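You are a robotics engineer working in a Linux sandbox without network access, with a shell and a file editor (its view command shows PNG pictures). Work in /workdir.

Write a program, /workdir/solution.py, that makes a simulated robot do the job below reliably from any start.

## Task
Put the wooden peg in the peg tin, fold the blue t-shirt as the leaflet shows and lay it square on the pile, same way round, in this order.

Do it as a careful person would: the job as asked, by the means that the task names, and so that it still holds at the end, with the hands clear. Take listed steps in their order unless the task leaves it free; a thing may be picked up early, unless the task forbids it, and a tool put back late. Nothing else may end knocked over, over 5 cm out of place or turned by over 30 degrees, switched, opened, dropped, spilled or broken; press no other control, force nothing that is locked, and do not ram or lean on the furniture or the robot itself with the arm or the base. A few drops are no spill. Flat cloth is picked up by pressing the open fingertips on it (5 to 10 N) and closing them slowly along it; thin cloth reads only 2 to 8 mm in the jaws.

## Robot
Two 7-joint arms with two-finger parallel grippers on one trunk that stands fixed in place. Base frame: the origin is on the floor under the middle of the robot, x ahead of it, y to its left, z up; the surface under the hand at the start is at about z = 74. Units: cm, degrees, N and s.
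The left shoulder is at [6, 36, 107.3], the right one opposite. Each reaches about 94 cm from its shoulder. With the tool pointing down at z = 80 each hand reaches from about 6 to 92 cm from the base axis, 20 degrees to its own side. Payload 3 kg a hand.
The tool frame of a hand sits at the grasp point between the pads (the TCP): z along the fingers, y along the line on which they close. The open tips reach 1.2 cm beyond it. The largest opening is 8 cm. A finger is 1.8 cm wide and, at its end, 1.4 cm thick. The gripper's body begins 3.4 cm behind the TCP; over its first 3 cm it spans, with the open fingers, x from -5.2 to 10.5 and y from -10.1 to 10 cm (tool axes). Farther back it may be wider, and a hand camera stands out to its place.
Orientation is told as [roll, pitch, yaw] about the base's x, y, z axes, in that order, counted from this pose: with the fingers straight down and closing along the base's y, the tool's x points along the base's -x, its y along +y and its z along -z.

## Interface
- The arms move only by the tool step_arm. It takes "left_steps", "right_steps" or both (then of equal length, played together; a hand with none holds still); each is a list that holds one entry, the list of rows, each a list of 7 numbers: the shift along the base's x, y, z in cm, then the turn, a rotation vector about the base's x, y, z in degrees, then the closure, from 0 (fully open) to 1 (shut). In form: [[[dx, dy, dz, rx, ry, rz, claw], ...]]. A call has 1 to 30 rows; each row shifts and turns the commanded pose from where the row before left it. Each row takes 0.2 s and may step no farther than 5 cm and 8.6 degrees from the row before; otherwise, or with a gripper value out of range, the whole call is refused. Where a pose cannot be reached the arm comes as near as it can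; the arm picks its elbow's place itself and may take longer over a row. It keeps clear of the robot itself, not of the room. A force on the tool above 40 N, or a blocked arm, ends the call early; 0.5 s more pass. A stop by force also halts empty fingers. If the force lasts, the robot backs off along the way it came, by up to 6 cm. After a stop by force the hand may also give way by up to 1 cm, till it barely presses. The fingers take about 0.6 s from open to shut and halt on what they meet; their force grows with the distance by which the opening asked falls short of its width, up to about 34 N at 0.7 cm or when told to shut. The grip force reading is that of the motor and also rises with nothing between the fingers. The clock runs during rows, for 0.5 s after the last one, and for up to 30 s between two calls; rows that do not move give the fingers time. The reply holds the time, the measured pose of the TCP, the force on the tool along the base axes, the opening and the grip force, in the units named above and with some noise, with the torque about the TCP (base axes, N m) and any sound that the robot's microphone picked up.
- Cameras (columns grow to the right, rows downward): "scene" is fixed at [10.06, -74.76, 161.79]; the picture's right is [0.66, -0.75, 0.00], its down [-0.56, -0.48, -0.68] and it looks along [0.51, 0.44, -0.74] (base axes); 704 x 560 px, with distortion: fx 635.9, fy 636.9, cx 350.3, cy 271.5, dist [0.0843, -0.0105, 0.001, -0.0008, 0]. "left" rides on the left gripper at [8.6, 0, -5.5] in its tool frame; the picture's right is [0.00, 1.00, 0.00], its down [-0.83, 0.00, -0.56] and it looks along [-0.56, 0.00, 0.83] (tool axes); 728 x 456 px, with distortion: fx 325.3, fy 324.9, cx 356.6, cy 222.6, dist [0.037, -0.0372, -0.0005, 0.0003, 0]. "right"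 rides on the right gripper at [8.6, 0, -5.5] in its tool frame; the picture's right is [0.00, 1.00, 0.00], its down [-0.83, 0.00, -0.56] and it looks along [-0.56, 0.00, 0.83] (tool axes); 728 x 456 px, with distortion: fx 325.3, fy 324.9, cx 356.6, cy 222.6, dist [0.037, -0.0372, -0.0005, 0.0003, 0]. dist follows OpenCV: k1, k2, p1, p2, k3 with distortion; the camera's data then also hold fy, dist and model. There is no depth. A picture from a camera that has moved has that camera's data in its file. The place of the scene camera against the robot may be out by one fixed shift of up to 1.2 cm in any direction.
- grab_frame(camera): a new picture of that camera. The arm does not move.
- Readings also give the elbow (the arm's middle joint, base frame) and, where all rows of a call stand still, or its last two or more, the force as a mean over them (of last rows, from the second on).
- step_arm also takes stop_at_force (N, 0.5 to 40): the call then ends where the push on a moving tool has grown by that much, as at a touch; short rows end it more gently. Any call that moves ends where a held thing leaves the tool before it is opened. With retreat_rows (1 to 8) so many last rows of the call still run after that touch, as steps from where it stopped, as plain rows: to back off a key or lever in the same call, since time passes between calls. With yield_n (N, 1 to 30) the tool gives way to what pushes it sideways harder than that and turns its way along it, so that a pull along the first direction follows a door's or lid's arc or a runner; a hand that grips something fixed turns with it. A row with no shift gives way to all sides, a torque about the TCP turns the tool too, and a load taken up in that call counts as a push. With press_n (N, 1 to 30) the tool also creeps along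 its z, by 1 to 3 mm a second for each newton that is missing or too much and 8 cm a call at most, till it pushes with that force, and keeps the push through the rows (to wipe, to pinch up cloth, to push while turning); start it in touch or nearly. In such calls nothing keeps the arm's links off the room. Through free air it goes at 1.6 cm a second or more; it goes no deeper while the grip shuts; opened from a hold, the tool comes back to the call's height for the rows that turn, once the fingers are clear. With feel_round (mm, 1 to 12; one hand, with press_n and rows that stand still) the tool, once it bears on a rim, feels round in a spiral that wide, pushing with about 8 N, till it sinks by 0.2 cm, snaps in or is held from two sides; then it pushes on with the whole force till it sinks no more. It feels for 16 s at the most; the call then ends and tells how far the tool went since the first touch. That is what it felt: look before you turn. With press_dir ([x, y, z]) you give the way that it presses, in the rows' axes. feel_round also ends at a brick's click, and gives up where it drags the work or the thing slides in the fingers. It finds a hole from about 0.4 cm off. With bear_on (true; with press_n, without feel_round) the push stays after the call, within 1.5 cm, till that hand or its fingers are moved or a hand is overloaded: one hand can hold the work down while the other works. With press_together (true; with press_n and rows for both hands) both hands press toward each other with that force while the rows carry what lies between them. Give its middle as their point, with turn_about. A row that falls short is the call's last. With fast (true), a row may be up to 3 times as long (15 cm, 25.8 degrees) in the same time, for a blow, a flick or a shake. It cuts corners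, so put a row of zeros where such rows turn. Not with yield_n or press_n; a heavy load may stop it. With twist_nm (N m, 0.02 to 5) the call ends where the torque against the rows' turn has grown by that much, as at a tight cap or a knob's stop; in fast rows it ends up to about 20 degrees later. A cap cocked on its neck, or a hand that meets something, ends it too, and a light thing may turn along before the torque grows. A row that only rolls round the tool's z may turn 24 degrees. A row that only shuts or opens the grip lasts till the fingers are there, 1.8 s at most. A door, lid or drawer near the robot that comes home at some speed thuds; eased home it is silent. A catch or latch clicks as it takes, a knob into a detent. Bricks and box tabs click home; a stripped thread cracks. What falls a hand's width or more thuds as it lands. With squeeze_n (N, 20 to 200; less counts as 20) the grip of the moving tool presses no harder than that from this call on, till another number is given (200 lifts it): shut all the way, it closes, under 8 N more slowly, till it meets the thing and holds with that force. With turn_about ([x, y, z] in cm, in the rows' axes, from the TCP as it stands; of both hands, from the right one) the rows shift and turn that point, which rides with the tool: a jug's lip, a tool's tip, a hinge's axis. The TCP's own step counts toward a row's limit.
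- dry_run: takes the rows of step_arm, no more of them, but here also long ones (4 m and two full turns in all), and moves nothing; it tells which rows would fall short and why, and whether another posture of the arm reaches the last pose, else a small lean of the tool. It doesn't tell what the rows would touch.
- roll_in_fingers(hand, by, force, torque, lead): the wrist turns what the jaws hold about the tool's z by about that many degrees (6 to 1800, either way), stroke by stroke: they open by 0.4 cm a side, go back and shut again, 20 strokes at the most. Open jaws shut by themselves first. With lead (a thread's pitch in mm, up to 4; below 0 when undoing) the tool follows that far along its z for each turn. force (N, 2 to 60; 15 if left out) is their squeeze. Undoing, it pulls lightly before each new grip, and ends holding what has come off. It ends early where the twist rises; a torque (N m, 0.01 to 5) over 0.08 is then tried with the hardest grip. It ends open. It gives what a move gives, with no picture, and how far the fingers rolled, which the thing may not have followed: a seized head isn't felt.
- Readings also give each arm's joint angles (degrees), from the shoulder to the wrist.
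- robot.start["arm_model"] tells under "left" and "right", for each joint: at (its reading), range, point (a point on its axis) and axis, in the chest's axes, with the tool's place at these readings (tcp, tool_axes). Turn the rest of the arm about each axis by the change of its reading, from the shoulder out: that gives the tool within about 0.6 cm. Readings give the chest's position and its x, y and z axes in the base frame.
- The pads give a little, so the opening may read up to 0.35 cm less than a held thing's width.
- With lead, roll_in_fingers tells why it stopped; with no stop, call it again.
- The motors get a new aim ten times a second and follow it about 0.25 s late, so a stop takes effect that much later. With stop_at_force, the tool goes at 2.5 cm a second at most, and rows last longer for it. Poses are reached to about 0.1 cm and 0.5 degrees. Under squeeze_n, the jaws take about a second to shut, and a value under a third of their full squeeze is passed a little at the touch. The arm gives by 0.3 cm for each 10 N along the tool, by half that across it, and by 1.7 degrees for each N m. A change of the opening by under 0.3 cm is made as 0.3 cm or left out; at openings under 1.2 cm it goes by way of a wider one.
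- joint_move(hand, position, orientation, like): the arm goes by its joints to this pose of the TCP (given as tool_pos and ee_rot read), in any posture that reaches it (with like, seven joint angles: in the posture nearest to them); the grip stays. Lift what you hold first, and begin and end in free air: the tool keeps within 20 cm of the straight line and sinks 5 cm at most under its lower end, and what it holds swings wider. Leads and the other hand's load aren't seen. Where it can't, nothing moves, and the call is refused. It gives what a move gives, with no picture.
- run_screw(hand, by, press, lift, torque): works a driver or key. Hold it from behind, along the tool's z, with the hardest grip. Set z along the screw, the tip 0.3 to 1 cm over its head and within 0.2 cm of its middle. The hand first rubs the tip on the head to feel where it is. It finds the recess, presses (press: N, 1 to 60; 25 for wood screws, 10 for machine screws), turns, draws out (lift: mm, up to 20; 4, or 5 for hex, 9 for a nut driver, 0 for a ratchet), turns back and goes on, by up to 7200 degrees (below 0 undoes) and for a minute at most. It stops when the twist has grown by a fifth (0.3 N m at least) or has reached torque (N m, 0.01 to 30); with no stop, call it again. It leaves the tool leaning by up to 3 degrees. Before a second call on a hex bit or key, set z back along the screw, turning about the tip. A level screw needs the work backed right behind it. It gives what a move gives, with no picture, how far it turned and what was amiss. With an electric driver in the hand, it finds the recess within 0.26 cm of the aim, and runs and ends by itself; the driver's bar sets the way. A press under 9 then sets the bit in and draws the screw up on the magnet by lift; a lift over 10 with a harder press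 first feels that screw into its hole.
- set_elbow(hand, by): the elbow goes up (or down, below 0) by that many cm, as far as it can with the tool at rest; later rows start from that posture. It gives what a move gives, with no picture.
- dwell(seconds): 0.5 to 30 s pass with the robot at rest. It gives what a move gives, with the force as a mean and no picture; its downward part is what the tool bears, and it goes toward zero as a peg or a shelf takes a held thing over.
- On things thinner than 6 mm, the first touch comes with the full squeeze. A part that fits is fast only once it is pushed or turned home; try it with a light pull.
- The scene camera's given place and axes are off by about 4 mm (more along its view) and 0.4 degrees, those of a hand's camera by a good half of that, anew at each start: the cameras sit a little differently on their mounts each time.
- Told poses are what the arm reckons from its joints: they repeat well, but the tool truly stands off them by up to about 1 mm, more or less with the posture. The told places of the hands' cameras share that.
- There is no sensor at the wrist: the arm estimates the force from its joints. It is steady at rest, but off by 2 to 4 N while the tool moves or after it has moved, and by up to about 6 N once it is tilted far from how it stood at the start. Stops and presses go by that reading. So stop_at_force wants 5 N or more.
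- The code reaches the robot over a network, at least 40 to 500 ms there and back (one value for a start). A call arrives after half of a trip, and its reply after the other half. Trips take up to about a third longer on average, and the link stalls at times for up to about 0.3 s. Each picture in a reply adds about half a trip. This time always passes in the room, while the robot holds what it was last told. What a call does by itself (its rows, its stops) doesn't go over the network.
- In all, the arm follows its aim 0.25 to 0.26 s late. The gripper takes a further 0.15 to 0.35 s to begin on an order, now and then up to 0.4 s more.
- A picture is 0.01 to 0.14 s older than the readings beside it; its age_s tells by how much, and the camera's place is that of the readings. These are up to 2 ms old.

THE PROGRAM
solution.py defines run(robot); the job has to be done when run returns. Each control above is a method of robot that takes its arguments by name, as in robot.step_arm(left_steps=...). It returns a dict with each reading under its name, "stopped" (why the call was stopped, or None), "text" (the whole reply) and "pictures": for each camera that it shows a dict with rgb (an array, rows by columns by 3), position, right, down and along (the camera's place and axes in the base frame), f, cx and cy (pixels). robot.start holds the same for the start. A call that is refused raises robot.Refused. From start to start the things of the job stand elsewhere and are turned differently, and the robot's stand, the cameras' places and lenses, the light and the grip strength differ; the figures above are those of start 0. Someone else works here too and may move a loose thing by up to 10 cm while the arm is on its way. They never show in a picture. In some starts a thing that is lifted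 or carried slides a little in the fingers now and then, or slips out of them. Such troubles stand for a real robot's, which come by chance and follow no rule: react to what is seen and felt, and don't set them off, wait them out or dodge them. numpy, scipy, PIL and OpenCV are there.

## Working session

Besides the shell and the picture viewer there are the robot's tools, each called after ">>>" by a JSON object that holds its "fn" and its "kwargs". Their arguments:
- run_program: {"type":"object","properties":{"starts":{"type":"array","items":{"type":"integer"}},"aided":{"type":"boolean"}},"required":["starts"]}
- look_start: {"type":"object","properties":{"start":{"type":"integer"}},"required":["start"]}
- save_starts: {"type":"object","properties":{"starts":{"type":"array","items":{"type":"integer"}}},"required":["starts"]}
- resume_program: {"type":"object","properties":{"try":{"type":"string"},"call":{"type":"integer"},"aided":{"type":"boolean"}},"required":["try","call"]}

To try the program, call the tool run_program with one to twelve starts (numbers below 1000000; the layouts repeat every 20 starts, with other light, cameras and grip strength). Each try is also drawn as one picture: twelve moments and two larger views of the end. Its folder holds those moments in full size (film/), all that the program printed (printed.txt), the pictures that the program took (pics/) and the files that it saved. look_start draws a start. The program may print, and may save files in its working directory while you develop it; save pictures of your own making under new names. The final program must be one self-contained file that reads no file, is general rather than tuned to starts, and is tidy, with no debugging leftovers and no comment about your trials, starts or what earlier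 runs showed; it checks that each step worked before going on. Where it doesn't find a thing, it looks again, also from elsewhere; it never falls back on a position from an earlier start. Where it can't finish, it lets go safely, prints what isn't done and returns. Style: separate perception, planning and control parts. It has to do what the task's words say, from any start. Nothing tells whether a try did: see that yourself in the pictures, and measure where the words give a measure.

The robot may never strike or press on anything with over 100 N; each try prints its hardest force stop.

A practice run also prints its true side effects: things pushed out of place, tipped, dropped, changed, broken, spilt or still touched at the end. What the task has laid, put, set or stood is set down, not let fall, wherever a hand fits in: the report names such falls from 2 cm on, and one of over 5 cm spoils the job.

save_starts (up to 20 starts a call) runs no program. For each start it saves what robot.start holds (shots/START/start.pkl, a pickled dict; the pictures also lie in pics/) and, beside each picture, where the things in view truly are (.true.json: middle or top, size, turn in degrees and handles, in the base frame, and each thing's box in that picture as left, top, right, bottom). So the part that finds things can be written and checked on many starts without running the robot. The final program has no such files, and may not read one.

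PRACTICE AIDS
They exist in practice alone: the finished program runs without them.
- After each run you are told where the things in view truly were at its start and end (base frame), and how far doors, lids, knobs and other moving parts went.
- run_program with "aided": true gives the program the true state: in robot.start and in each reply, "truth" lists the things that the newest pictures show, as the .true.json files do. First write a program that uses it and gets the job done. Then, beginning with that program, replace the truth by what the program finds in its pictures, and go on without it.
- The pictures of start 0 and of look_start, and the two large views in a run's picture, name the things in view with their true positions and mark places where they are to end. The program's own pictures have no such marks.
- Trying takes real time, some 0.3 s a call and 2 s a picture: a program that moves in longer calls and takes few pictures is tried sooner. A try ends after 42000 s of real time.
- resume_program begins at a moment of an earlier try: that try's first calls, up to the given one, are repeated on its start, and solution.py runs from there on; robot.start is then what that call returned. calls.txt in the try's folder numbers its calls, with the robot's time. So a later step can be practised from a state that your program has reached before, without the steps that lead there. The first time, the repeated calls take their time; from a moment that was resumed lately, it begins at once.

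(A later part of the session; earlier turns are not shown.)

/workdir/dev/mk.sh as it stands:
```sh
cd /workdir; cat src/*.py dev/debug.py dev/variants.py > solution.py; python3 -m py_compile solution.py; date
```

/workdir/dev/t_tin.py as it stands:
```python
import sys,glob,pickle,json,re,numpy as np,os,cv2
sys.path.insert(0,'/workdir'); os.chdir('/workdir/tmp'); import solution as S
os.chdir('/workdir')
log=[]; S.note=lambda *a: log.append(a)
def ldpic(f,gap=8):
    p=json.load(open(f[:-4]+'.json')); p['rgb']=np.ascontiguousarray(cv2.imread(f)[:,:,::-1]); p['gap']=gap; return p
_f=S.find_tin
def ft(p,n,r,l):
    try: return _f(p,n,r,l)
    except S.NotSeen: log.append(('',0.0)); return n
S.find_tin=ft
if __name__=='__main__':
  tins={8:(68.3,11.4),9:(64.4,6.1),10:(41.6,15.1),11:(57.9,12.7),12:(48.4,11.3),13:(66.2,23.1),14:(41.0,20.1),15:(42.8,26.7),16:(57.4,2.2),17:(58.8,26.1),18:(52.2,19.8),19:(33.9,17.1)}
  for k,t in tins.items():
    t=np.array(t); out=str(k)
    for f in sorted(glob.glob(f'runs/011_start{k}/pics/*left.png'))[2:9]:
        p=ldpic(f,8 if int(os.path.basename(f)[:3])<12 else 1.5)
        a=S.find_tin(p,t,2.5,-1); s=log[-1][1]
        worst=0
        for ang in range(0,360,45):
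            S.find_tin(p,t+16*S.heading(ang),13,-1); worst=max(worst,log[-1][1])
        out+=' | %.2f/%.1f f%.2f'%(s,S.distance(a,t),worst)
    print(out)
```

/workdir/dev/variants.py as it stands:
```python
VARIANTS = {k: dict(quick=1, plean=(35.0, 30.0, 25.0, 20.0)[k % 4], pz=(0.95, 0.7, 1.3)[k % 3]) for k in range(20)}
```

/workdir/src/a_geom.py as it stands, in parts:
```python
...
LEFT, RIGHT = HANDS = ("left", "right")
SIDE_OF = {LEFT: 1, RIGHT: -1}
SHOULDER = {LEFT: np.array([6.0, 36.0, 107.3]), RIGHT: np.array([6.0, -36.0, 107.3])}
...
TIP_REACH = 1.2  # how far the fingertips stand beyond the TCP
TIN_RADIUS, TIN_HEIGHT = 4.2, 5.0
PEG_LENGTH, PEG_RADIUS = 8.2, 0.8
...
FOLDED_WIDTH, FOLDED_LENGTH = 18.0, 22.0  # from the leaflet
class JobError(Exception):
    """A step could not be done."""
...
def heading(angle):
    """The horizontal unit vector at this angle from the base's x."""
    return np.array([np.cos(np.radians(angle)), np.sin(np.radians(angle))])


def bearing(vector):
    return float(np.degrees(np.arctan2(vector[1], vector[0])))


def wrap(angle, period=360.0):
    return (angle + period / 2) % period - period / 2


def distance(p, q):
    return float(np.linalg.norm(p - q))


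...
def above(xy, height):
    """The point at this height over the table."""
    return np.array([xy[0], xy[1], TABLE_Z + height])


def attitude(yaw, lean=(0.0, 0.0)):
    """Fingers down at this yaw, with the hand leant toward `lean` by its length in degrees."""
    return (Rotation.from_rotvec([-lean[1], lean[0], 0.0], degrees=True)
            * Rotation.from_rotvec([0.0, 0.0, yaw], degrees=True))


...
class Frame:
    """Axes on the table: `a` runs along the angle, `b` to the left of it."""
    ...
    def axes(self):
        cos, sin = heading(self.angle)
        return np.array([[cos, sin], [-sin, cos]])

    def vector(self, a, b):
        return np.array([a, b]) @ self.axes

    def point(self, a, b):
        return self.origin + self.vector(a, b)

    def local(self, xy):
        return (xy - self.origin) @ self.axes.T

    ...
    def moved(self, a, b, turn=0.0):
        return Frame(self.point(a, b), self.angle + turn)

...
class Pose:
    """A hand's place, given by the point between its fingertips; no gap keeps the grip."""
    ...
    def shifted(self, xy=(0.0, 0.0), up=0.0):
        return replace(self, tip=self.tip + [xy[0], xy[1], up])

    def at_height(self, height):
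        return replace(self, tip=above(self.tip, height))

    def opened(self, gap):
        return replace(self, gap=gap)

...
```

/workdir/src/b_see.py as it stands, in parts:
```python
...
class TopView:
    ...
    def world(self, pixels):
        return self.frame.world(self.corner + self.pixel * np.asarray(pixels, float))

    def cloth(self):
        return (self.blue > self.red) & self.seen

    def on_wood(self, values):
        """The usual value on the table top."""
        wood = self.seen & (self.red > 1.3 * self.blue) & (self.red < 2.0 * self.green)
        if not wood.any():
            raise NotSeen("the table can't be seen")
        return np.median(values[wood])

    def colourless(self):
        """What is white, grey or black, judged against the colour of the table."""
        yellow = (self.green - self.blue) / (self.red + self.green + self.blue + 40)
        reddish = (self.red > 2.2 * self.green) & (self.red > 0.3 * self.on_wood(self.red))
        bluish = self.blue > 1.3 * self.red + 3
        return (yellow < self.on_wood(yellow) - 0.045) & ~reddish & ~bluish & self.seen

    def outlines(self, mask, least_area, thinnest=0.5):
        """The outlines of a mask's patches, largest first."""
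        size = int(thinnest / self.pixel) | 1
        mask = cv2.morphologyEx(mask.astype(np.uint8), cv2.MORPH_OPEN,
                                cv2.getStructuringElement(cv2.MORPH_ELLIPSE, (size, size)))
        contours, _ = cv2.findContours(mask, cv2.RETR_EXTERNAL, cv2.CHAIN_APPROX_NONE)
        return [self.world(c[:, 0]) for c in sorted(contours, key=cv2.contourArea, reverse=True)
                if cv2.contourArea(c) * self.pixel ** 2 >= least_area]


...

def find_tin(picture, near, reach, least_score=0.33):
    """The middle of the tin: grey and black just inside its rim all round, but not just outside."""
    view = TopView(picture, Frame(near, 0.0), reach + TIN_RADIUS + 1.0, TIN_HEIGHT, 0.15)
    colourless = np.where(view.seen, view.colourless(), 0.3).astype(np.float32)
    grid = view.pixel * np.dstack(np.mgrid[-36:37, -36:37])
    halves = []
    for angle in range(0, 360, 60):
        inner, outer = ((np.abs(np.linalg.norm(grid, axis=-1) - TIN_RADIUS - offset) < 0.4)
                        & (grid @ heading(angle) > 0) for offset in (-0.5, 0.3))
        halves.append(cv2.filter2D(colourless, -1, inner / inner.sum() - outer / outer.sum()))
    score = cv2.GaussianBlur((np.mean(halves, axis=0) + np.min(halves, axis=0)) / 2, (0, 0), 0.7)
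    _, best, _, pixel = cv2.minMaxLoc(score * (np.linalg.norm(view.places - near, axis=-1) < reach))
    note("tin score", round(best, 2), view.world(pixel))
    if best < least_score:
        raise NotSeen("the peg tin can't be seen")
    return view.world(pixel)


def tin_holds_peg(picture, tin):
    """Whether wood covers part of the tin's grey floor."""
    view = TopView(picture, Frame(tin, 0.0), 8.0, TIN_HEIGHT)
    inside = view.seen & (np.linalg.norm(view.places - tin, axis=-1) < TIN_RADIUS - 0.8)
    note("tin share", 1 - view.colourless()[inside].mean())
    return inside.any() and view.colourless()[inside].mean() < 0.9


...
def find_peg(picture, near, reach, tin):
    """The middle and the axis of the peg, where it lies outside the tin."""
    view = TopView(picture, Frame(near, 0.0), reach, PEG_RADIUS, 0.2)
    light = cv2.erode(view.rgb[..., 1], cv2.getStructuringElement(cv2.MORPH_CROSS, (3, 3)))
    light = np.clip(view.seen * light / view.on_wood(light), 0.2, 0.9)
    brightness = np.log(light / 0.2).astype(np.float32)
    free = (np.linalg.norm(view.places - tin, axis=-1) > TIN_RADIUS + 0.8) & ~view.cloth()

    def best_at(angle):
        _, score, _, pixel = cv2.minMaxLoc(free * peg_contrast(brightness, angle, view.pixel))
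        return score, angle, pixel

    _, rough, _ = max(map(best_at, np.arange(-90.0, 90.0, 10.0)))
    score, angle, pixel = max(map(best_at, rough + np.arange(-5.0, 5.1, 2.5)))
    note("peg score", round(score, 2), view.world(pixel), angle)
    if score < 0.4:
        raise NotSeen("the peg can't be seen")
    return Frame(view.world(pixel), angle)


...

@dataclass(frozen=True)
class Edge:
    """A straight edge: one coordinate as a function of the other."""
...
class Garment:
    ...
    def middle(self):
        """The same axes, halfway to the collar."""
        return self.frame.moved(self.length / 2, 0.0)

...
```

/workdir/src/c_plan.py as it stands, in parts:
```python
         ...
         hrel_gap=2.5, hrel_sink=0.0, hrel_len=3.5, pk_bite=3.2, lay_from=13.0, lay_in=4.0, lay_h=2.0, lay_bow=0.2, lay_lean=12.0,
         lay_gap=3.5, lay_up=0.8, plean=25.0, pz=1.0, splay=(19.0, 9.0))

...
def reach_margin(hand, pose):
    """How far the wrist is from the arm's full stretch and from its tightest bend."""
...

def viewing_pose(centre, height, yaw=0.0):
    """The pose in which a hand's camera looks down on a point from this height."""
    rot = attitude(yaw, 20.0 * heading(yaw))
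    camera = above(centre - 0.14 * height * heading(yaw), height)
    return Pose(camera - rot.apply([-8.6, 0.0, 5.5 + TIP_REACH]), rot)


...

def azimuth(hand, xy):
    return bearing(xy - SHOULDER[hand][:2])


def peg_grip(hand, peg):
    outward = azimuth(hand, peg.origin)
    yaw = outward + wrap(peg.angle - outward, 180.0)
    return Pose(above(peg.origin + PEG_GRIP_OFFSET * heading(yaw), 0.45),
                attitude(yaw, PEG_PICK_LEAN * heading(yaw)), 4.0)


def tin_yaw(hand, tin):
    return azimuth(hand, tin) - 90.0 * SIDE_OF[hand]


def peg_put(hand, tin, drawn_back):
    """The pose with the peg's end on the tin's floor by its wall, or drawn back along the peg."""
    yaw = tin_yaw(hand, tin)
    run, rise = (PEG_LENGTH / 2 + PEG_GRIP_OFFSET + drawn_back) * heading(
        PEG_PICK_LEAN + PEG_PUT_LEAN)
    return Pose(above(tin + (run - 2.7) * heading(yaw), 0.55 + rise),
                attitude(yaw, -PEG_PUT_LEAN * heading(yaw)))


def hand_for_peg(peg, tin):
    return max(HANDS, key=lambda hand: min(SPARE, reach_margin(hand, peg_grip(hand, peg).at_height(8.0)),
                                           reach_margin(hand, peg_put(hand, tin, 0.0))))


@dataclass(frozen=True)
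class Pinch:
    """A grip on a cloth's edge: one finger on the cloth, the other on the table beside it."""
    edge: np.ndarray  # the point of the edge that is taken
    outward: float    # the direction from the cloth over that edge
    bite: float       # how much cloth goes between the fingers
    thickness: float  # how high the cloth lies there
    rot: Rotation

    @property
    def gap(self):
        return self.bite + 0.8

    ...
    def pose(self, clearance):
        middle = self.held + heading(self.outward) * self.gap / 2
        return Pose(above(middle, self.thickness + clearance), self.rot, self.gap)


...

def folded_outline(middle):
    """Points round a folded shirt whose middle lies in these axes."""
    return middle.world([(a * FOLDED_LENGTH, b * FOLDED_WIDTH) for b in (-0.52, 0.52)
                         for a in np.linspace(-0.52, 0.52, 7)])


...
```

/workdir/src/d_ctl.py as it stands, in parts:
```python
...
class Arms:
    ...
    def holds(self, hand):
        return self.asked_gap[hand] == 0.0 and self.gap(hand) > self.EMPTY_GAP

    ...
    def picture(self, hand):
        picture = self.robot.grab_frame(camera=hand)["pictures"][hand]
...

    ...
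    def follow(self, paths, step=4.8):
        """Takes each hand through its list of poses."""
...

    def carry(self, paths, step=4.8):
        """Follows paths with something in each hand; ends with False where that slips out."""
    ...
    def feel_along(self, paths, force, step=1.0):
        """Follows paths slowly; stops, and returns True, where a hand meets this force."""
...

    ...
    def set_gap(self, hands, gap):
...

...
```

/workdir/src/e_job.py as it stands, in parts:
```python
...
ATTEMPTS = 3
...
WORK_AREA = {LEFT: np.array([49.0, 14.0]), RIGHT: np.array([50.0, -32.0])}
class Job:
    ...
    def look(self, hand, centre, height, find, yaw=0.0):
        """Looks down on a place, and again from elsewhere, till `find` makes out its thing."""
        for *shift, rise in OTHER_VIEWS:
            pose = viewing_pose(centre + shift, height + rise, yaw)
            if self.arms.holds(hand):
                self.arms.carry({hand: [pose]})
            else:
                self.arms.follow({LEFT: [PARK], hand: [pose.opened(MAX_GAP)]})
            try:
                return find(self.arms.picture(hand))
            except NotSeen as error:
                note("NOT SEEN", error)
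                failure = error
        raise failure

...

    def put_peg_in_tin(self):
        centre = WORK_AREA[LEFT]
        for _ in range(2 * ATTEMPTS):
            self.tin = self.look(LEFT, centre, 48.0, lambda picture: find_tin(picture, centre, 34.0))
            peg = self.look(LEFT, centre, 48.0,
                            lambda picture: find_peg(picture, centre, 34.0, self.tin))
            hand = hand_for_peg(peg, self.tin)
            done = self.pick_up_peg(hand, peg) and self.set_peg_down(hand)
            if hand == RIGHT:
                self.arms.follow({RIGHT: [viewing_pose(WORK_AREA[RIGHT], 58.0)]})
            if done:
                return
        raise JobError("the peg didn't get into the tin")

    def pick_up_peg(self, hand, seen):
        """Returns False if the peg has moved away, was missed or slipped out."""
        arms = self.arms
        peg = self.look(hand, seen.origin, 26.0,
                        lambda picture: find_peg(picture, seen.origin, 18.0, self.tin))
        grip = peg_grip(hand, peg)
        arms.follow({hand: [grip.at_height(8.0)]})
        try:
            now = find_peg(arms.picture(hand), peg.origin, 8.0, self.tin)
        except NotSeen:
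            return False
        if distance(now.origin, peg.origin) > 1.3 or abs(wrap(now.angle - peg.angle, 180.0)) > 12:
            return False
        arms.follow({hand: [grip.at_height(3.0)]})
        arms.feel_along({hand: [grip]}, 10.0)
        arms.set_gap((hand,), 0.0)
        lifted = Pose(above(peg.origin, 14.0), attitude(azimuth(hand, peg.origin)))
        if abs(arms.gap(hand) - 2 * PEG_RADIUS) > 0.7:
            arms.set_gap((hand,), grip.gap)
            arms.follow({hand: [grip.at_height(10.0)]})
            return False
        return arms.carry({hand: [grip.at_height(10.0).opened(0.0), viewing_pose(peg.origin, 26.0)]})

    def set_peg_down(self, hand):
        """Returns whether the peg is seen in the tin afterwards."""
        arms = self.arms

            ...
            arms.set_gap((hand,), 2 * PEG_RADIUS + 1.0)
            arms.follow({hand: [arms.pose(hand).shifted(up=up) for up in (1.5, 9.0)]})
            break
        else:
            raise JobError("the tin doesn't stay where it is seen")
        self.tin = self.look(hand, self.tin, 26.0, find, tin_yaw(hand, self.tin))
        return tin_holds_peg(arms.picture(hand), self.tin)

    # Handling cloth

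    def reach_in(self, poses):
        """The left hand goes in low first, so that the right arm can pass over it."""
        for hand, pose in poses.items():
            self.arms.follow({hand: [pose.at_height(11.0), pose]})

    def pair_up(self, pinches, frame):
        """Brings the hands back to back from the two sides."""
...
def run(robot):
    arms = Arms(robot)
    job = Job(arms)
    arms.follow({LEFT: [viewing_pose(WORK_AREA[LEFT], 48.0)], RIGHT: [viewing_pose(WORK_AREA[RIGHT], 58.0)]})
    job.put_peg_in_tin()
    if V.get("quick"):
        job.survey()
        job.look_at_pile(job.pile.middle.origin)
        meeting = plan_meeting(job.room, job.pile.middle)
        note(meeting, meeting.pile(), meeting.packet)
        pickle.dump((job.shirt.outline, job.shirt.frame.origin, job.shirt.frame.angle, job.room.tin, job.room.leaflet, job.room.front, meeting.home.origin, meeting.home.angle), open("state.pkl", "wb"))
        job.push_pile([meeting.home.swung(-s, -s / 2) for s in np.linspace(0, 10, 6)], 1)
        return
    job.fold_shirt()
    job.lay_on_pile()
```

View /workdir/tmp/m.png

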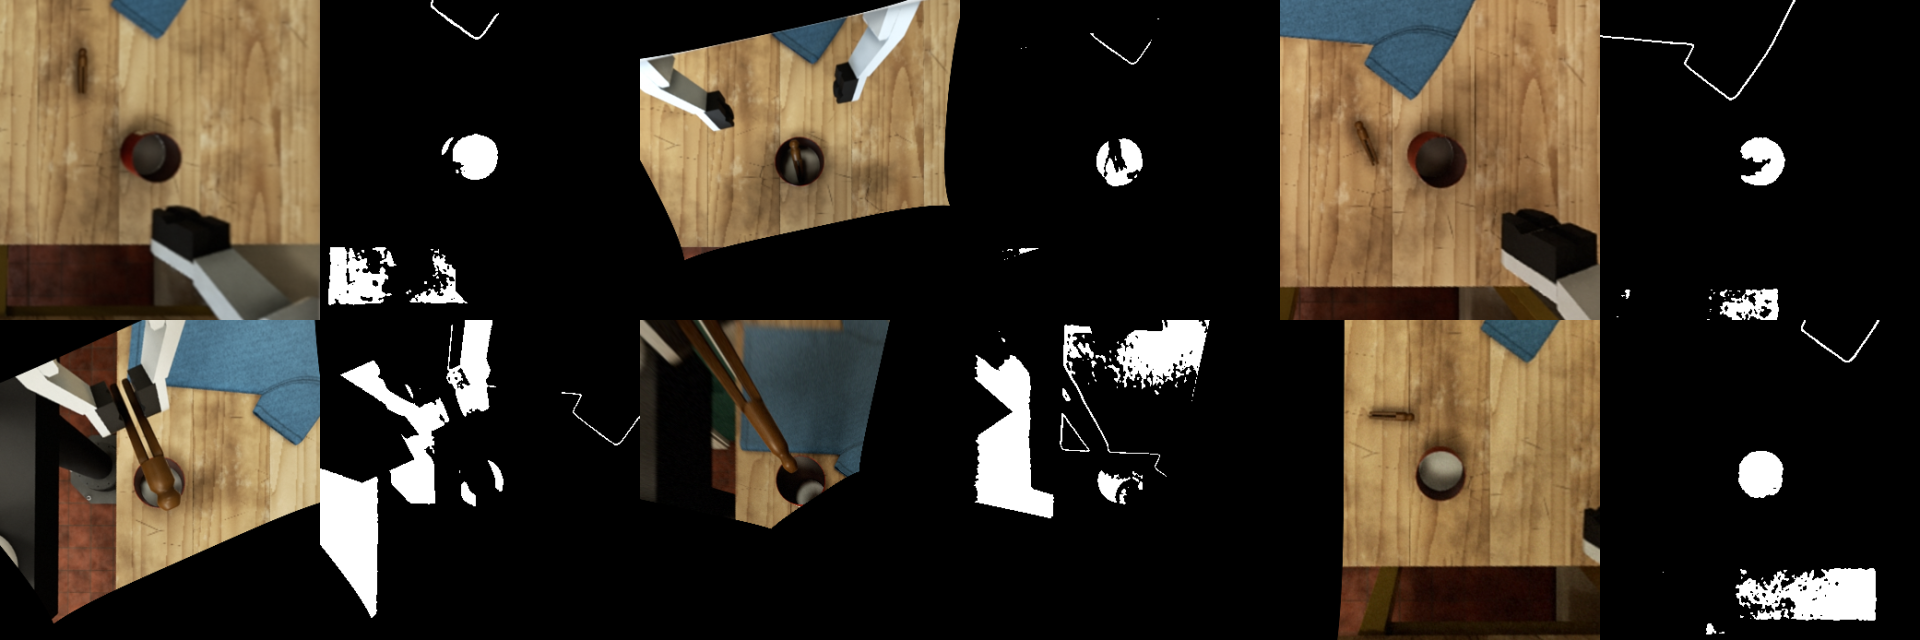

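```bash
cd /workdir && python3 - <<'E'
s=open('src/b_see.py').read()
s=s.replace('''    def outlines(self, mask''','''    def on_table(self):
        """Where most of what is seen around is wood or cloth, and not the floor."""
        wood = (self.green > 0.5 * self.on_wood(self.green)) & (self.red < 1.8 * self.green)
        votes = np.where(wood & ~self.colourless() | self.cloth(), 1.0, -1.0) * self.seen
        return cv2.blur(votes, (int(18.0 / self.pixel),) * 2, borderType=cv2.BORDER_CONSTANT) > 0

    def outlines(self, mask''')
s=s.replace('''reach + TIN_RADIUS + 1.0, TIN_HEIGHT''','''reach + 2 * TIN_RADIUS, TIN_HEIGHT''').replace('reach, least_score=0.33)','reach)').replace('best < least_score','best < 0.25')
s=s.replace('''    _, best, _, pixel = cv2.minMaxLoc(score * (np.linalg.norm(view.places - near, axis=-1) < reach))
''','''    score *= view.on_table() & (np.linalg.norm(view.places - near, axis=-1) < reach)
    _, best, _, pixel = cv2.minMaxLoc(score)
''')
s=s.replace('''> TIN_RADIUS + 0.8) & ~view.cloth()
''','''> TIN_RADIUS + 0.8) & ~view.cloth()
    free &= view.on_table()
''')
open('src/b_see.py','w').write(s)

s=open('src/c_plan.py').read()
old=s[s.index('def viewing_pose'):s.index('@dataclass(frozen=True)\nclass Pinch')]
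new='''def azimuth(hand, xy):
    return bearing(xy - SHOULDER[hand][:2])


def viewing_pose(hand, centre, height, yaw=0.0):
    """The pose in which a hand's camera looks down on a point, or the nearest within reach."""
    rot = attitude(yaw, 20.0 * heading(yaw))
    camera = above(centre - 0.14 * height * heading(yaw), height)
    ideal = Pose(camera - rot.apply([-8.6, 0.0, 5.5 + TIP_REACH]), rot)
    poses = [ideal.shifted(shift * heading(azimuth(hand, ideal.tip[:2])))
             for shift in sorted(range(-25, 10), key=abs)]
    return max(poses, key=lambda pose: min(reach_margin(hand, pose), 1.0))


# The peg is as long as the tin is wide. It is taken with the hand leant one way and put in with
# the hand leant the other way, so that it stands aslant on the tin's floor when it is let go.
PEG_SLANT = 50.0
PEG_GRIP_OFFSET = 1.4


@dataclass(frozen=True)
class PegGrip:
    hand: str
    lean: float

    def pick(self, peg, tin):
        """The pose astride the peg, rolled away from the tin if that stands close by."""
        outward = azimuth(self.hand, peg.origin)
        along = Frame(peg.origin, outward + wrap(peg.angle - outward, 180.0))
        along = along.moved(PEG_GRIP_OFFSET, 0.0)
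        a, b = along.local(tin)
        roll = -np.sign(b) * np.clip(5.0 * (12.0 - np.hypot(1.3 * a, b)), 0.0, 20.0)
        rot = attitude(0.0, along.vector(0.0, roll)) * attitude(along.angle, along.vector(self.lean, 0.0))
        return Pose(above(along.origin, 0.45 + 0.035 * abs(roll)), rot, 3.8)

    def yaw_at(self, tin):
        return azimuth(self.hand, tin) - 90.0 * SIDE_OF[self.hand]

    def put(self, tin, drawn_back):
        """The pose with the peg's end on the tin's floor by its wall, or drawn back along the peg."""
        along = Frame(tin, self.yaw_at(tin))
        run, rise = (PEG_LENGTH / 2 + PEG_GRIP_OFFSET + drawn_back) * heading(PEG_SLANT)
        return Pose(above(along.point(run - 2.7, 0.0), 0.55 + rise),
                    attitude(along.angle, along.vector(self.lean - PEG_SLANT, 0.0)))


def plan_peg_grip(peg, tin):
    """The first grip with which a hand reaches both things."""
    return max((PegGrip(hand, lean) for hand in HANDS for lean in (22.0, 12.0)), key=lambda grip: min(
        1.0, *(reach_margin(grip.hand, pose) for pose in (grip.pick(peg, tin), grip.put(tin, 0.0)))))


'''
s=s.replace(old,new).replace('plean=25.0, pz=1.0','plean=27.0, pz=0.6')
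open('src/c_plan.py','w').write(s)

s=open('src/e_job.py').read()
s=s.replace('viewing_pose(centre + shift,','viewing_pose(hand, centre + shift,')
old=s[s.index('    def put_peg_in_tin'):s.index('    # Handling cloth')]
new='''    def put_peg_in_tin(self):
        centre = WORK_AREA[LEFT]
        for _ in range(2 * ATTEMPTS):
            self.arms.follow({hand: [viewing_pose(hand, WORK_AREA[hand], 50.0)] for hand in HANDS})
            self.tin = self.look(LEFT, centre, 50.0, lambda picture: find_tin(picture, centre, 38.0))
            peg = self.look(LEFT, centre, 50.0,
                            lambda picture: find_peg(picture, centre, 36.0, self.tin))
            grip = plan_peg_grip(peg, self.tin)
            if self.pick_up_peg(grip, peg) and self.set_peg_down(grip):
                return
        raise JobError("the peg didn't get into the tin")

    def pick_up_peg(self, grip, seen):
        """Returns False if the peg has moved away, was missed or slipped out."""
        arms, hand = self.arms, grip.hand
        peg = self.look(hand, seen.origin, 26.0,
                        lambda picture: find_peg(picture, seen.origin, 18.0, self.tin))
        astride = grip.pick(peg, self.tin)
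        arms.follow({hand: [astride.at_height(8.0)]})
        try:
            now = find_peg(arms.picture(hand), peg.origin, 8.0, self.tin)
        except NotSeen:
            return False
        if distance(now.origin, peg.origin) > 1.3 or abs(wrap(now.angle - peg.angle, 180.0)) > 12:
            return False
        arms.feel_along({hand: [astride]}, 8.0)
        arms.set_gap((hand,), 0.0)
        if abs(arms.gap(hand) - 2 * PEG_RADIUS) > 0.7:
            arms.set_gap((hand,), astride.gap)
            arms.follow({hand: [astride.at_height(11.0)]})
            return False
        return arms.carry({hand: [astride.at_height(11.0).opened(0.0)]})

    def look_at_tin(self, grip, aside):
        """Looks from a little to one side, if a held peg would hide it."""
        along = Frame(self.tin, grip.yaw_at(self.tin))
        self.tin = self.look(grip.hand, along.point(0.0, aside * SIDE_OF[grip.hand]), 26.0,
                             lambda picture: find_tin(picture, self.tin, 13.0), along.angle)

    def set_peg_down(self, grip):
        """Returns whether the peg is seen in the tin afterwards."""
        arms, hand = self.arms, grip.hand
        for _ in range(ATTEMPTS):
            self.look_at_tin(grip, 7.0)
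            entry = grip.put(self.tin, 3.0)
            if not (arms.holds(hand) and arms.carry({hand: [entry.shifted(up=3.0)]})):
                break
            try:
                if distance(find_tin(arms.picture(hand), self.tin, 3.0), self.tin) > 1.2:
                    continue
            except NotSeen:
                continue
            arms.feel_along({hand: [entry, grip.put(self.tin, 0.0)]}, 7.0)
            arms.set_gap((hand,), 2 * PEG_RADIUS + 1.0)
            arms.follow({hand: [arms.pose(hand).shifted(up=up) for up in (1.5, 9.0)]})
            break
        else:
            raise JobError("the tin doesn't stay where it is seen")
        self.look_at_tin(grip, 0.0)
        return tin_holds_peg(arms.picture(hand), self.tin)

'''
s=s.replace(old,new)
s=s.replace('''    arms.follow({LEFT: [viewing_pose(WORK_AREA[LEFT], 48.0)], RIGHT: [viewing_pose(WORK_AREA[RIGHT], 58.0)]})
''','')
open('src/e_job.py','w').write(s)
s=open('dev/t_tin.py').read().replace('_f(p,n,r,l)','_f(p,n,r)').replace("log.append(('',0.0)); return n","log.append(log[-1] if log and log[-1][0]=='tin score' else ('',0.0)); return n").replace("def ft(p,n,r,l):\n","def ft(p,n,r,l):\n    log.clear()\n")
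open('dev/t_tin.py','w').write(s)
E
sh dev/mk.sh; python3 dev/t_tin.py;  python3 dev/t_see.py | cut -c58-
```

```text
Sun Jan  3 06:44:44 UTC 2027
8 | 0.55/0.3 f0.06 | 0.00/0.0 f0.05 | 0.00/0.0 f0.05 | 0.40/0.1 f0.08 | 0.63/0.2 f0.10 | 0.63/0.1 f0.10 | 0.60/0.1 f0.10
9 | 0.43/0.3 f0.08 | 0.01/0.0 f0.05 | 0.00/0.0 f0.12 | 0.09/0.0 f0.13 | 0.08/0.0 f0.14 | 0.00/0.0 f0.10 | 0.00/0.0 f0.06
10 | 0.62/0.3 f0.08 | 0.00/0.0 f0.03 | 0.00/0.0 f0.12 | 0.65/0.3 f0.08 | 0.64/0.3 f0.07
11 | 0.55/0.4 f0.06 | 0.36/0.4 f0.11 | 0.00/0.0 f0.10 | 0.42/0.4 f0.08 | 0.56/0.2 f0.24 | 0.70/0.5 f0.13 | 0.68/0.5 f0.09
12 | 0.69/0.1 f0.06 | 0.73/0.1 f0.09 | 0.46/0.2 f0.11 | 0.36/0.2 f0.09 | 0.27/0.2 f0.23 | 0.52/0.5 f0.09 | 0.59/0.5 f0.09
13 | 0.35/1.0 f0.12 | 0.03/0.0 f0.10 | 0.02/0.0 f0.13 | 0.34/0.4 f0.09 | 0.43/0.1 f0.09 | 0.39/0.4 f0.09 | 0.45/0.4 f0.09
14 | 0.52/0.1 f0.14 | 0.47/0.3 f0.08 | 0.10/0.0 f0.08 | 0.30/0.4 f0.30 | 0.07/0.0 f0.27 | 0.74/0.4 f0.23 | 0.40/0.1 f0.17
15 | 0.52/1.0 f0.07 | 0.23/0.0 f0.17 | 0.04/0.0 f0.12 | 0.37/0.1 f0.08 | 0.31/0.3 f0.21 | 0.34/0.1 f0.08 | 0.32/0.3 f0.20
16 | 0.55/0.5 f0.11 | 0.12/0.0 f0.13 | 0.03/0.0 f0.17 | 0.36/0.1 f0.10 | 0.41/0.1 f0.28 | 0.65/0.2 f0.10 | 0.63/0.2 f0.10
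17 | 0.50/0.2 f0.09 | 0.58/0.3 f0.13 | 0.12/0.0 f0.13 | 0.40/0.2 f0.08 | 0.65/0.2 f0.25 | 0.61/0.5 f0.11 | 0.59/0.5 f0.11
18 | 0.61/0.5 f0.07 | 0.22/0.0 f0.08 | 0.01/0.0 f0.14 | 0.36/0.1 f0.09 | 0.55/0.2 f0.08 | 0.63/0.5 f0.10 | 0.59/0.5 f0.10
19 | 0.74/0.2 f0.06 | 0.39/0.2 f0.11 | 0.01/0.0 f0.13 | 0.37/0.2 f0.09 | 0.63/0.1 f0.12 | 0.73/0.2 f0.08 | 0.72/0.2 f0.08
rv T0.64/0.5 h0.00 P1.05/0.8 peg P1.06/0.2 hove P0.96/0.4 tin T0.53/0.3 over T0.36/0.2 done T0.62/0.3 h0.26 P0.20/-
rv T0.52/0.3 h0.02 P0.89/0.3 peg P0.86/0.3 hove P1.00/0.3 tin T0.53/0.0 over T0.41/0.2 done T0.63/0.0 h0.32 P-0.00/-
surv T0.65/0.3 h0.00 P1.08/0.7 peg P1.02/0.4 hove P1.01/0.7 tin T0.58/0.3 over T0.52/0.2 done T0.04/- h1.00 P-0.00/-
urv T0.61/0.3 h0.04 P0.67/0.5 peg P0.71/0.4 hove P0.56/0.4 tin T0.58/0.3 over T0.53/0.2 done T0.58/0.3 h0.30 P-0.00/-
urv T0.64/0.1 h0.00 P0.55/0.7 peg P0.66/0.4 hove P0.64/0.6 tin T0.60/0.0 over T0.50/0.2 done T0.66/0.0 h0.18 P-0.00/-
rv T0.62/0.0 h0.03 P0.69/0.3 peg P0.75/0.2 hove P0.79/0.6 tin T0.64/0.2 over T0.52/0.3 done T0.72/0.2 h0.28 P0.14/-
urv T0.71/0.4 h0.01 P0.88/0.2 peg P0.93/0.2 hove P0.91/0.2 tin T0.50/0.3 over T0.30/0.2 done T0.58/0.2 h0.22 P-0.00/-
rv T0.52/0.2 h0.14 P0.80/0.2 peg P0.82/0.2 hove P0.72/0.3 tin T0.56/0.0 over T0.55/0.1 done T0.63/0.1 h0.20 P0.27/-
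rv T0.64/0.4 h0.02 P0.70/0.1 peg P0.78/0.3 hove P0.69/0.2 tin T0.59/0.1 over T0.41/0.1 done T0.63/0.1 h0.27 P-0.00/-
v T0.56/0.3 h0.00 P0.60/0.1 peg P0.75/0.0 hove P0.60/0.6 tin T0.64/0.3 over T0.47/0.3 done T0.78/0.3 h0.29 P0.27/-
rv T0.60/0.2 h0.01 P1.00/0.3 peg P0.86/0.3 hove P0.98/0.0 tin T0.61/0.1 over T0.47/0.3 done T0.66/0.1 h0.37 P-0.00/-
urv T0.52/0.3 h0.08 P0.97/0.3 peg P0.98/0.0 hove P1.04/0.2 tin T0.48/0.2 over T0.47/0.2 done T0.62/0.2 h0.30 P-0.00/-
```

```bash
cd /workdir && python3 - <<'E'
s=open('src/c_plan.py').read()
s=s.replace('''    """Points round a folded shirt whose middle lies in these axes."""
    return middle.world([(a * FOLDED_LENGTH, b * FOLDED_WIDTH) for b in (-0.52, 0.52)
                         for a in np.linspace(-0.52, 0.52, 7)])''','''    """Points that cover a folded shirt whose middle lies in these axes."""
    span = np.linspace(-0.52, 0.52, 7)
    return middle.world([(a * FOLDED_LENGTH, b * FOLDED_WIDTH) for a in span for b in span])''').replace('folded_outline','folded_ground')
open('src/c_plan.py','w').write(s)
open('dev/variants.py','w').write('VARIANTS = {k: dict(quick=1) for k in range(20)}\n')
E
sh dev/mk.sh
```

```text
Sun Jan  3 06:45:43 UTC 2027
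```

>>> {"fn": "run_program", "kwargs": {"starts": [0,1,2,3,4,5,6,7,10,14,15], "aided": true}}

```text
start 0: the program ran to its end; ended at 58 s after 31 calls; force stops 0; side effects: sr pile was pushed out of place; picture: runs/012_start0/film.png
truly, at the start (base frame, cm): wooden peg middle [58.9, 17.7, 74.8], turned 1.0 degrees; peg tin middle [49.2, 19.0, 76.5], turned 58.0 degrees; blue t-shirt middle [55.1, -14.4, 74.2], its own corners (two of the hem, then the upper outer ends) [[33.2, -32.7, 74.2], [30.8, 0.5, 74.2], [64.8, 11.6, 74.3], [68.4, -38.8, 74.3]], the middle of its top edge [75.3, -13.0, 74.2], 100% lying open; folded blue t-shirt middle [48.3, -51.1, 77.1], turned -99.0 degrees; folded blue t-shirt middle [49.2, -51.4, 75.0], turned -101.0 degrees
truly, at the end (base frame, cm): wooden peg middle [49.4, 18.9, 77.3], turned -19.0 degrees; peg tin middle [49.2, 19.0, 76.5], turned 58.0 degrees; blue t-shirt middle [55.1, -14.4, 74.2], its own corners (two of the hem, then the upper outer ends) [[33.2, -32.7, 74.2], [30.8, 0.5, 74.2], [64.8, 11.6, 74.3], [68.4, -38.8, 74.3]], the middle of its top edge [75.3, -13.0, 74.2], 100% lying open; folded blue t-shirt middle [46.3, -61.2, 77.1], turned -104.0 degrees; folded blue t-shirt middle [47.3, -61.3, 75.0], turned -107.0 degrees; t-shirt leaflet middle [87.1, -52.2, 87.3], turned -93.0 degrees

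start 1: the program ran to its end; ended at 65 s after 31 calls; force stops 0; side effects: sr pile was pushed out of place; picture: runs/012_start1/film.png
truly, at the start (base frame, cm): wooden peg middle [31.2, 8.4, 74.8], turned -30.0 degrees; peg tin middle [68.1, 12.4, 76.5], turned 160.0 degrees; blue t-shirt middle [46.6, -20.0, 74.2], its own corners (two of the hem, then the upper outer ends) [[24.5, -38.0, 74.2], [22.5, -4.8, 74.2], [56.5, 5.9, 74.3], [59.6, -44.4, 74.3]], the middle of its top edge [66.9, -18.7, 74.2], 100% lying open; folded blue t-shirt middle [51.8, -62.7, 77.1], turned -69.0 degrees; folded blue t-shirt middle [52.6, -61.8, 75.0], turned -72.0 degrees; t-shirt leaflet middle [79.9, -60.7, 87.3], turned -88.0 degrees
truly, at the end (base frame, cm): wooden peg middle [68.3, 12.3, 77.3], turned -23.0 degrees; peg tin middle [68.1, 12.4, 76.5], turned 160.0 degrees; blue t-shirt middle [46.6, -20.0, 74.2], its own corners (two of the hem, then the upper outer ends) [[24.5, -38.0, 74.2], [22.5, -4.8, 74.2], [56.5, 5.9, 74.3], [59.6, -44.4, 74.3]], the middle of its top edge [66.9, -18.7, 74.2], 100% lying open; folded blue t-shirt middle [55.0, -72.3, 77.1], turned -75.0 degrees; folded blue t-shirt middle [56.0, -71.0, 75.0], turned -78.0 degrees; t-shirt leaflet middle [79.9, -60.7, 87.3], turned -88.0 degrees

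start 2: the program ran to its end; ended at 48 s after 31 calls; force stops 0; side effects: sr pile was pushed out of place; picture: runs/012_start2/film.png
truly, at the start (base frame, cm): wooden peg middle [37.3, 8.0, 74.8], turned 110.0 degrees; peg tin middle [67.5, 10.2, 76.5], turned 12.0 degrees; blue t-shirt middle [48.5, -26.3, 74.2], its own corners (two of the hem, then the upper outer ends) [[25.7, -43.4, 74.2], [25.0, -10.1, 74.2], [59.5, -0.8, 74.3], [60.5, -51.3, 74.3]], the middle of its top edge [68.8, -25.9, 74.2], 100% lying open; t-shirt leaflet middle [80.7, -59.9, 87.3], turned -87.0 degrees; folded blue t-shirt middle [50.5, -66.4, 77.1], turned -109.0 degrees
truly, at the end (base frame, cm): wooden peg middle [67.5, 10.3, 77.4], turned -25.0 degrees; peg tin middle [67.7, 10.4, 76.5], turned 12.0 degrees; blue t-shirt middle [48.5, -26.3, 74.2], its own corners (two of the hem, then the upper outer ends) [[25.7, -43.4, 74.2], [25.0, -10.1, 74.2], [59.5, -0.8, 74.3], [60.5, -51.3, 74.3]], the middle of its top edge [68.8, -25.9, 74.2], 100% lying open; folded blue t-shirt middle [46.8, -76.1, 77.1], turned -114.0 degrees; folded blue t-shirt middle [47.8, -75.6, 75.0], turned -117.0 degrees; t-shirt leaflet middle [80.7, -59.9, 87.3], turned -87.0 degrees

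start 3: the program ran to its end; ended at 56 s after 31 calls; force stops 0; side effects: sr pile was pushed out of place; picture: runs/012_start3/film.png
truly, at the start (base frame, cm): wooden peg middle [43.9, 12.0, 74.8], turned 90.0 degrees; peg tin middle [54.6, 20.2, 76.5], turned -119.0 degrees; blue t-shirt middle [48.0, -20.4, 74.2], its own corners (two of the hem, then the upper outer ends) [[25.0, -37.3, 74.2], [24.7, -4.0, 74.2], [59.2, 5.0, 74.3], [59.8, -45.5, 74.3]], the middle of its top edge [68.3, -20.2, 74.2], 100% lying open
truly, at the end (base frame, cm): wooden peg middle [54.6, 20.5, 77.3], turned -11.0 degrees; peg tin middle [54.8, 20.5, 76.5], turned -119.0 degrees; blue t-shirt middle [48.0, -20.4, 74.2], its own corners (two of the hem, then the upper outer ends) [[25.0, -37.3, 74.2], [24.7, -4.0, 74.2], [59.2, 5.0, 74.3], [59.8, -45.5, 74.3]], the middle of its top edge [68.3, -20.2, 74.2], 100% lying open; folded blue t-shirt middle [50.6, -71.4, 77.1], turned -81.0 degrees; folded blue t-shirt middle [51.8, -70.2, 75.0], turned -83.0 degrees; t-shirt leaflet middle [77.1, -66.0, 87.3], turned -87.0 degrees

start 4: the program ran to its end; ended at 49 s after 31 calls; force stops 0; side effects: sr pile was pushed out of place; picture: runs/012_start4/film.png
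truly, at the start (base frame, cm): wooden peg middle [31.1, 19.8, 74.8], turned 63.0 degrees; peg tin middle [41.5, 8.0, 76.5], turned 134.0 degrees; blue t-shirt middle [48.1, -18.1, 74.2], its own corners (two of the hem, then the upper outer ends) [[26.4, -36.6, 74.2], [23.7, -3.4, 74.2], [57.5, 7.9, 74.3], [61.6, -42.4, 74.3]], the middle of its top edge [68.3, -16.5, 74.2], 100% lying open; t-shirt leaflet middle [81.6, -50.6, 87.3], turned -92.0 degrees; folded blue t-shirt middle [40.0, -60.0, 77.1], turned -107.0 degrees; folded blue t-shirt middle [40.9, -59.8, 75.0], turned -110.0 degrees
truly, at the end (base frame, cm): wooden peg middle [41.7, 7.9, 77.3], turned -38.0 degrees; peg tin middle [41.6, 8.1, 76.5], turned 134.0 degrees; blue t-shirt middle [48.1, -18.1, 74.2], its own corners (two of the hem, then the upper outer ends) [[26.4, -36.6, 74.2], [23.7, -3.4, 74.2], [57.5, 7.9, 74.3], [61.6, -42.4, 74.3]], the middle of its top edge [68.3, -16.5, 74.2], 100% lying open; folded blue t-shirt middle [36.5, -69.6, 77.1], turned -113.0 degrees; folded blue t-shirt middle [37.5, -69.2, 75.0], turned -116.0 degrees; t-shirt leaflet middle [81.6, -50.6, 87.3], turned -92.0 degrees

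start 5: the program ran to its end; ended at 50 s after 31 calls; force stops 0; side effects: sr pile was pushed out of place; picture: runs/012_start5/film.png
truly, at the start (base frame, cm): wooden peg middle [41.2, 13.2, 74.8], turned -68.0 degrees; peg tin middle [59.4, 16.8, 76.5], turned 139.0 degrees; blue t-shirt middle [57.3, -21.4, 74.2], its own corners (two of the hem, then the upper outer ends) [[35.2, -39.4, 74.2], [33.2, -6.2, 74.2], [67.2, 4.5, 74.3], [70.4, -45.8, 74.3]], the middle of its top edge [77.5, -20.1, 74.2], 100% lying open
truly, at the end (base frame, cm): wooden peg middle [59.3, 16.8, 77.4], turned 159.0 degrees; peg tin middle [59.4, 17.0, 76.5], turned 138.0 degrees; blue t-shirt middle [57.3, -21.4, 74.2], its own corners (two of the hem, then the upper outer ends) [[35.2, -39.4, 74.2], [33.2, -6.2, 74.2], [67.2, 4.5, 74.3], [70.4, -45.8, 74.3]], the middle of its top edge [77.5, -20.1, 74.2], 100% lying open; folded blue t-shirt middle [47.3, -74.6, 77.1], turned -96.0 degrees; folded blue t-shirt middle [48.4, -74.9, 75.0], turned -99.0 degrees

start 6: the program ran to its end; ended at 49 s after 31 calls; force stops 0; side effects: sr pile was pushed out of place; picture: runs/012_start6/film.png
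truly, at the start (base frame, cm): wooden peg middle [36.1, 10.7, 74.8], turned -107.0 degrees; peg tin middle [53.6, 19.1, 76.5], turned -21.0 degrees; blue t-shirt middle [49.2, -14.4, 74.2], its own corners (two of the hem, then the upper outer ends) [[28.5, -34.0, 74.2], [24.1, -1.0, 74.2], [57.2, 12.1, 74.3], [63.9, -37.9, 74.3]], the middle of its top edge [69.3, -11.7, 74.2], 100% lying open
truly, at the end (base frame, cm): wooden peg middle [54.0, 20.0, 77.4], turned 161.0 degrees; peg tin middle [54.0, 20.4, 76.5], turned -22.0 degrees; blue t-shirt middle [49.2, -14.4, 74.2], its own corners (two of the hem, then the upper outer ends) [[28.5, -34.0, 74.2], [24.1, -1.0, 74.2], [57.2, 12.1, 74.3], [63.9, -37.9, 74.3]], the middle of its top edge [69.3, -11.7, 74.2], 100% lying open; folded blue t-shirt middle [47.5, -75.4, 77.1], turned -80.0 degrees; folded blue t-shirt middle [48.6, -74.1, 75.0], turned -83.0 degrees; t-shirt leaflet middle [77.6, -64.9, 87.3], turned -81.0 degrees

start 7: the program ran to its end; ended at 51 s after 31 calls; force stops 0; side effects: sr pile was pushed out of place; picture: runs/012_start7/film.png
truly, at the start (base frame, cm): wooden peg middle [40.4, 10.1, 74.8], turned 101.0 degrees; peg tin middle [65.8, 18.1, 76.5], turned -130.0 degrees; blue t-shirt middle [47.9, -24.4, 74.2], its own corners (two of the hem, then the upper outer ends) [[26.7, -43.5, 74.2], [23.1, -10.4, 74.2], [56.6, 1.9, 74.3], [62.1, -48.3, 74.3]], the middle of its top edge [68.1, -22.2, 74.2], 100% lying open; folded blue t-shirt middle [53.2, -62.9, 77.1], turned -82.0 degrees
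truly, at the end (base frame, cm): wooden peg middle [65.5, 18.3, 77.3], turned -15.0 degrees; peg tin middle [65.8, 18.2, 76.5], turned -130.0 degrees; blue t-shirt middle [47.9, -24.4, 74.2], its own corners (two of the hem, then the upper outer ends) [[26.7, -43.5, 74.2], [23.1, -10.4, 74.2], [56.6, 1.9, 74.3], [62.1, -48.3, 74.3]], the middle of its top edge [68.1, -22.2, 74.2], 100% lying open; folded blue t-shirt middle [54.2, -73.2, 77.1], turned -88.0 degrees; folded blue t-shirt middle [55.3, -72.7, 75.0], turned -90.0 degrees; t-shirt leaflet middle [84.0, -53.4, 87.3], turned -91.0 degrees

start 10: the program ran to its end; ended at 59 s after 31 calls; force stops 0; side effects: sr pile was pushed out of place; picture: runs/012_start10/film.png
truly, at the start (base frame, cm): wooden peg middle [63.0, 6.4, 74.8], turned -130.0 degrees; peg tin middle [41.6, 15.1, 76.5], turned 33.0 degrees; blue t-shirt middle [55.3, -26.3, 74.2], its own corners (two of the hem, then the upper outer ends) [[33.2, -44.3, 74.2], [31.2, -11.1, 74.2], [65.3, -0.5, 74.3], [68.3, -50.8, 74.3]], the middle of its top edge [75.6, -25.1, 74.2], 100% lying open
truly, at the end (base frame, cm): wooden peg middle [41.7, 15.7, 77.4], turned 150.0 degrees; peg tin middle [41.9, 15.9, 76.5], turned 33.0 degrees; blue t-shirt middle [55.3, -26.3, 74.2], its own corners (two of the hem, then the upper outer ends) [[33.2, -44.3, 74.2], [31.2, -11.1, 74.2], [65.3, -0.5, 74.3], [68.3, -50.8, 74.3]], the middle of its top edge [75.6, -25.1, 74.2], 100% lying open; folded blue t-shirt middle [52.9, -75.9, 77.1], turned -119.0 degrees; folded blue t-shirt middle [53.8, -75.5, 75.0], turned -122.0 degrees; t-shirt leaflet middle [88.6, -59.2, 87.3], turned -94.0 degrees

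start 14: the program ran to its end; ended at 60 s after 35 calls; force stops 0; side effects: sr pile was pushed out of place; picture: runs/012_start14/film.png
truly, at the start (base frame, cm): wooden peg middle [50.1, 22.2, 74.8], turned 172.0 degrees; peg tin middle [41.1, 20.1, 76.5], turned 55.0 degrees; blue t-shirt middle [58.6, -14.6, 74.2], its own corners (two of the hem, then the upper outer ends) [[37.0, -33.2, 74.2], [34.1, 0.0, 74.2], [67.9, 11.5, 74.3], [72.2, -38.8, 74.3]], the middle of its top edge [78.8, -12.9, 74.2], 100% lying open
truly, at the end (base frame, cm): wooden peg middle [40.7, 19.7, 77.6], turned 156.0 degrees; peg tin middle [41.2, 20.6, 76.5], turned 55.0 degrees; blue t-shirt middle [58.6, -14.6, 74.2], its own corners (two of the hem, then the upper outer ends) [[37.0, -33.2, 74.2], [34.1, 0.0, 74.2], [67.9, 11.5, 74.3], [72.2, -38.8, 74.3]], the middle of its top edge [78.8, -12.9, 74.2], 100% lying open; folded blue t-shirt middle [57.8, -67.2, 77.1], turned -80.0 degrees; folded blue t-shirt middle [59.0, -66.0, 75.0], turned -83.0 degrees; t-shirt leaflet middle [91.5, -52.5, 87.3], turned -83.0 degrees

start 15: the program ran to its end; ended at 51 s after 31 calls; force stops 0; side effects: sr pile was pushed out of place; picture: runs/012_start15/film.png
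truly, at the start (base frame, cm): wooden peg middle [33.9, 16.9, 74.8], turned 93.0 degrees; peg tin middle [42.7, 26.7, 76.5], turned 179.0 degrees; blue t-shirt middle [50.1, -19.4, 74.2], its own corners (two of the hem, then the upper outer ends) [[28.2, -37.7, 74.2], [25.8, -4.5, 74.2], [59.8, 6.6, 74.3], [63.4, -43.8, 74.3]], the middle of its top edge [70.3, -18.0, 74.2], 100% lying open
truly, at the end (base frame, cm): wooden peg middle [43.3, 27.0, 77.3], turned -8.0 degrees; peg tin middle [43.1, 27.0, 76.5], turned 179.0 degrees; blue t-shirt middle [50.1, -19.4, 74.2], its own corners (two of the hem, then the upper outer ends) [[28.2, -37.7, 74.2], [25.8, -4.5, 74.2], [59.8, 6.6, 74.3], [63.4, -43.8, 74.3]], the middle of its top edge [70.3, -18.0, 74.2], 100% lying open; folded blue t-shirt middle [49.1, -72.6, 77.1], turned -104.0 degrees; folded blue t-shirt middle [50.1, -72.6, 75.0], turned -106.0 degrees; t-shirt leaflet middle [80.5, -60.8, 87.3], turned -85.0 degrees
```

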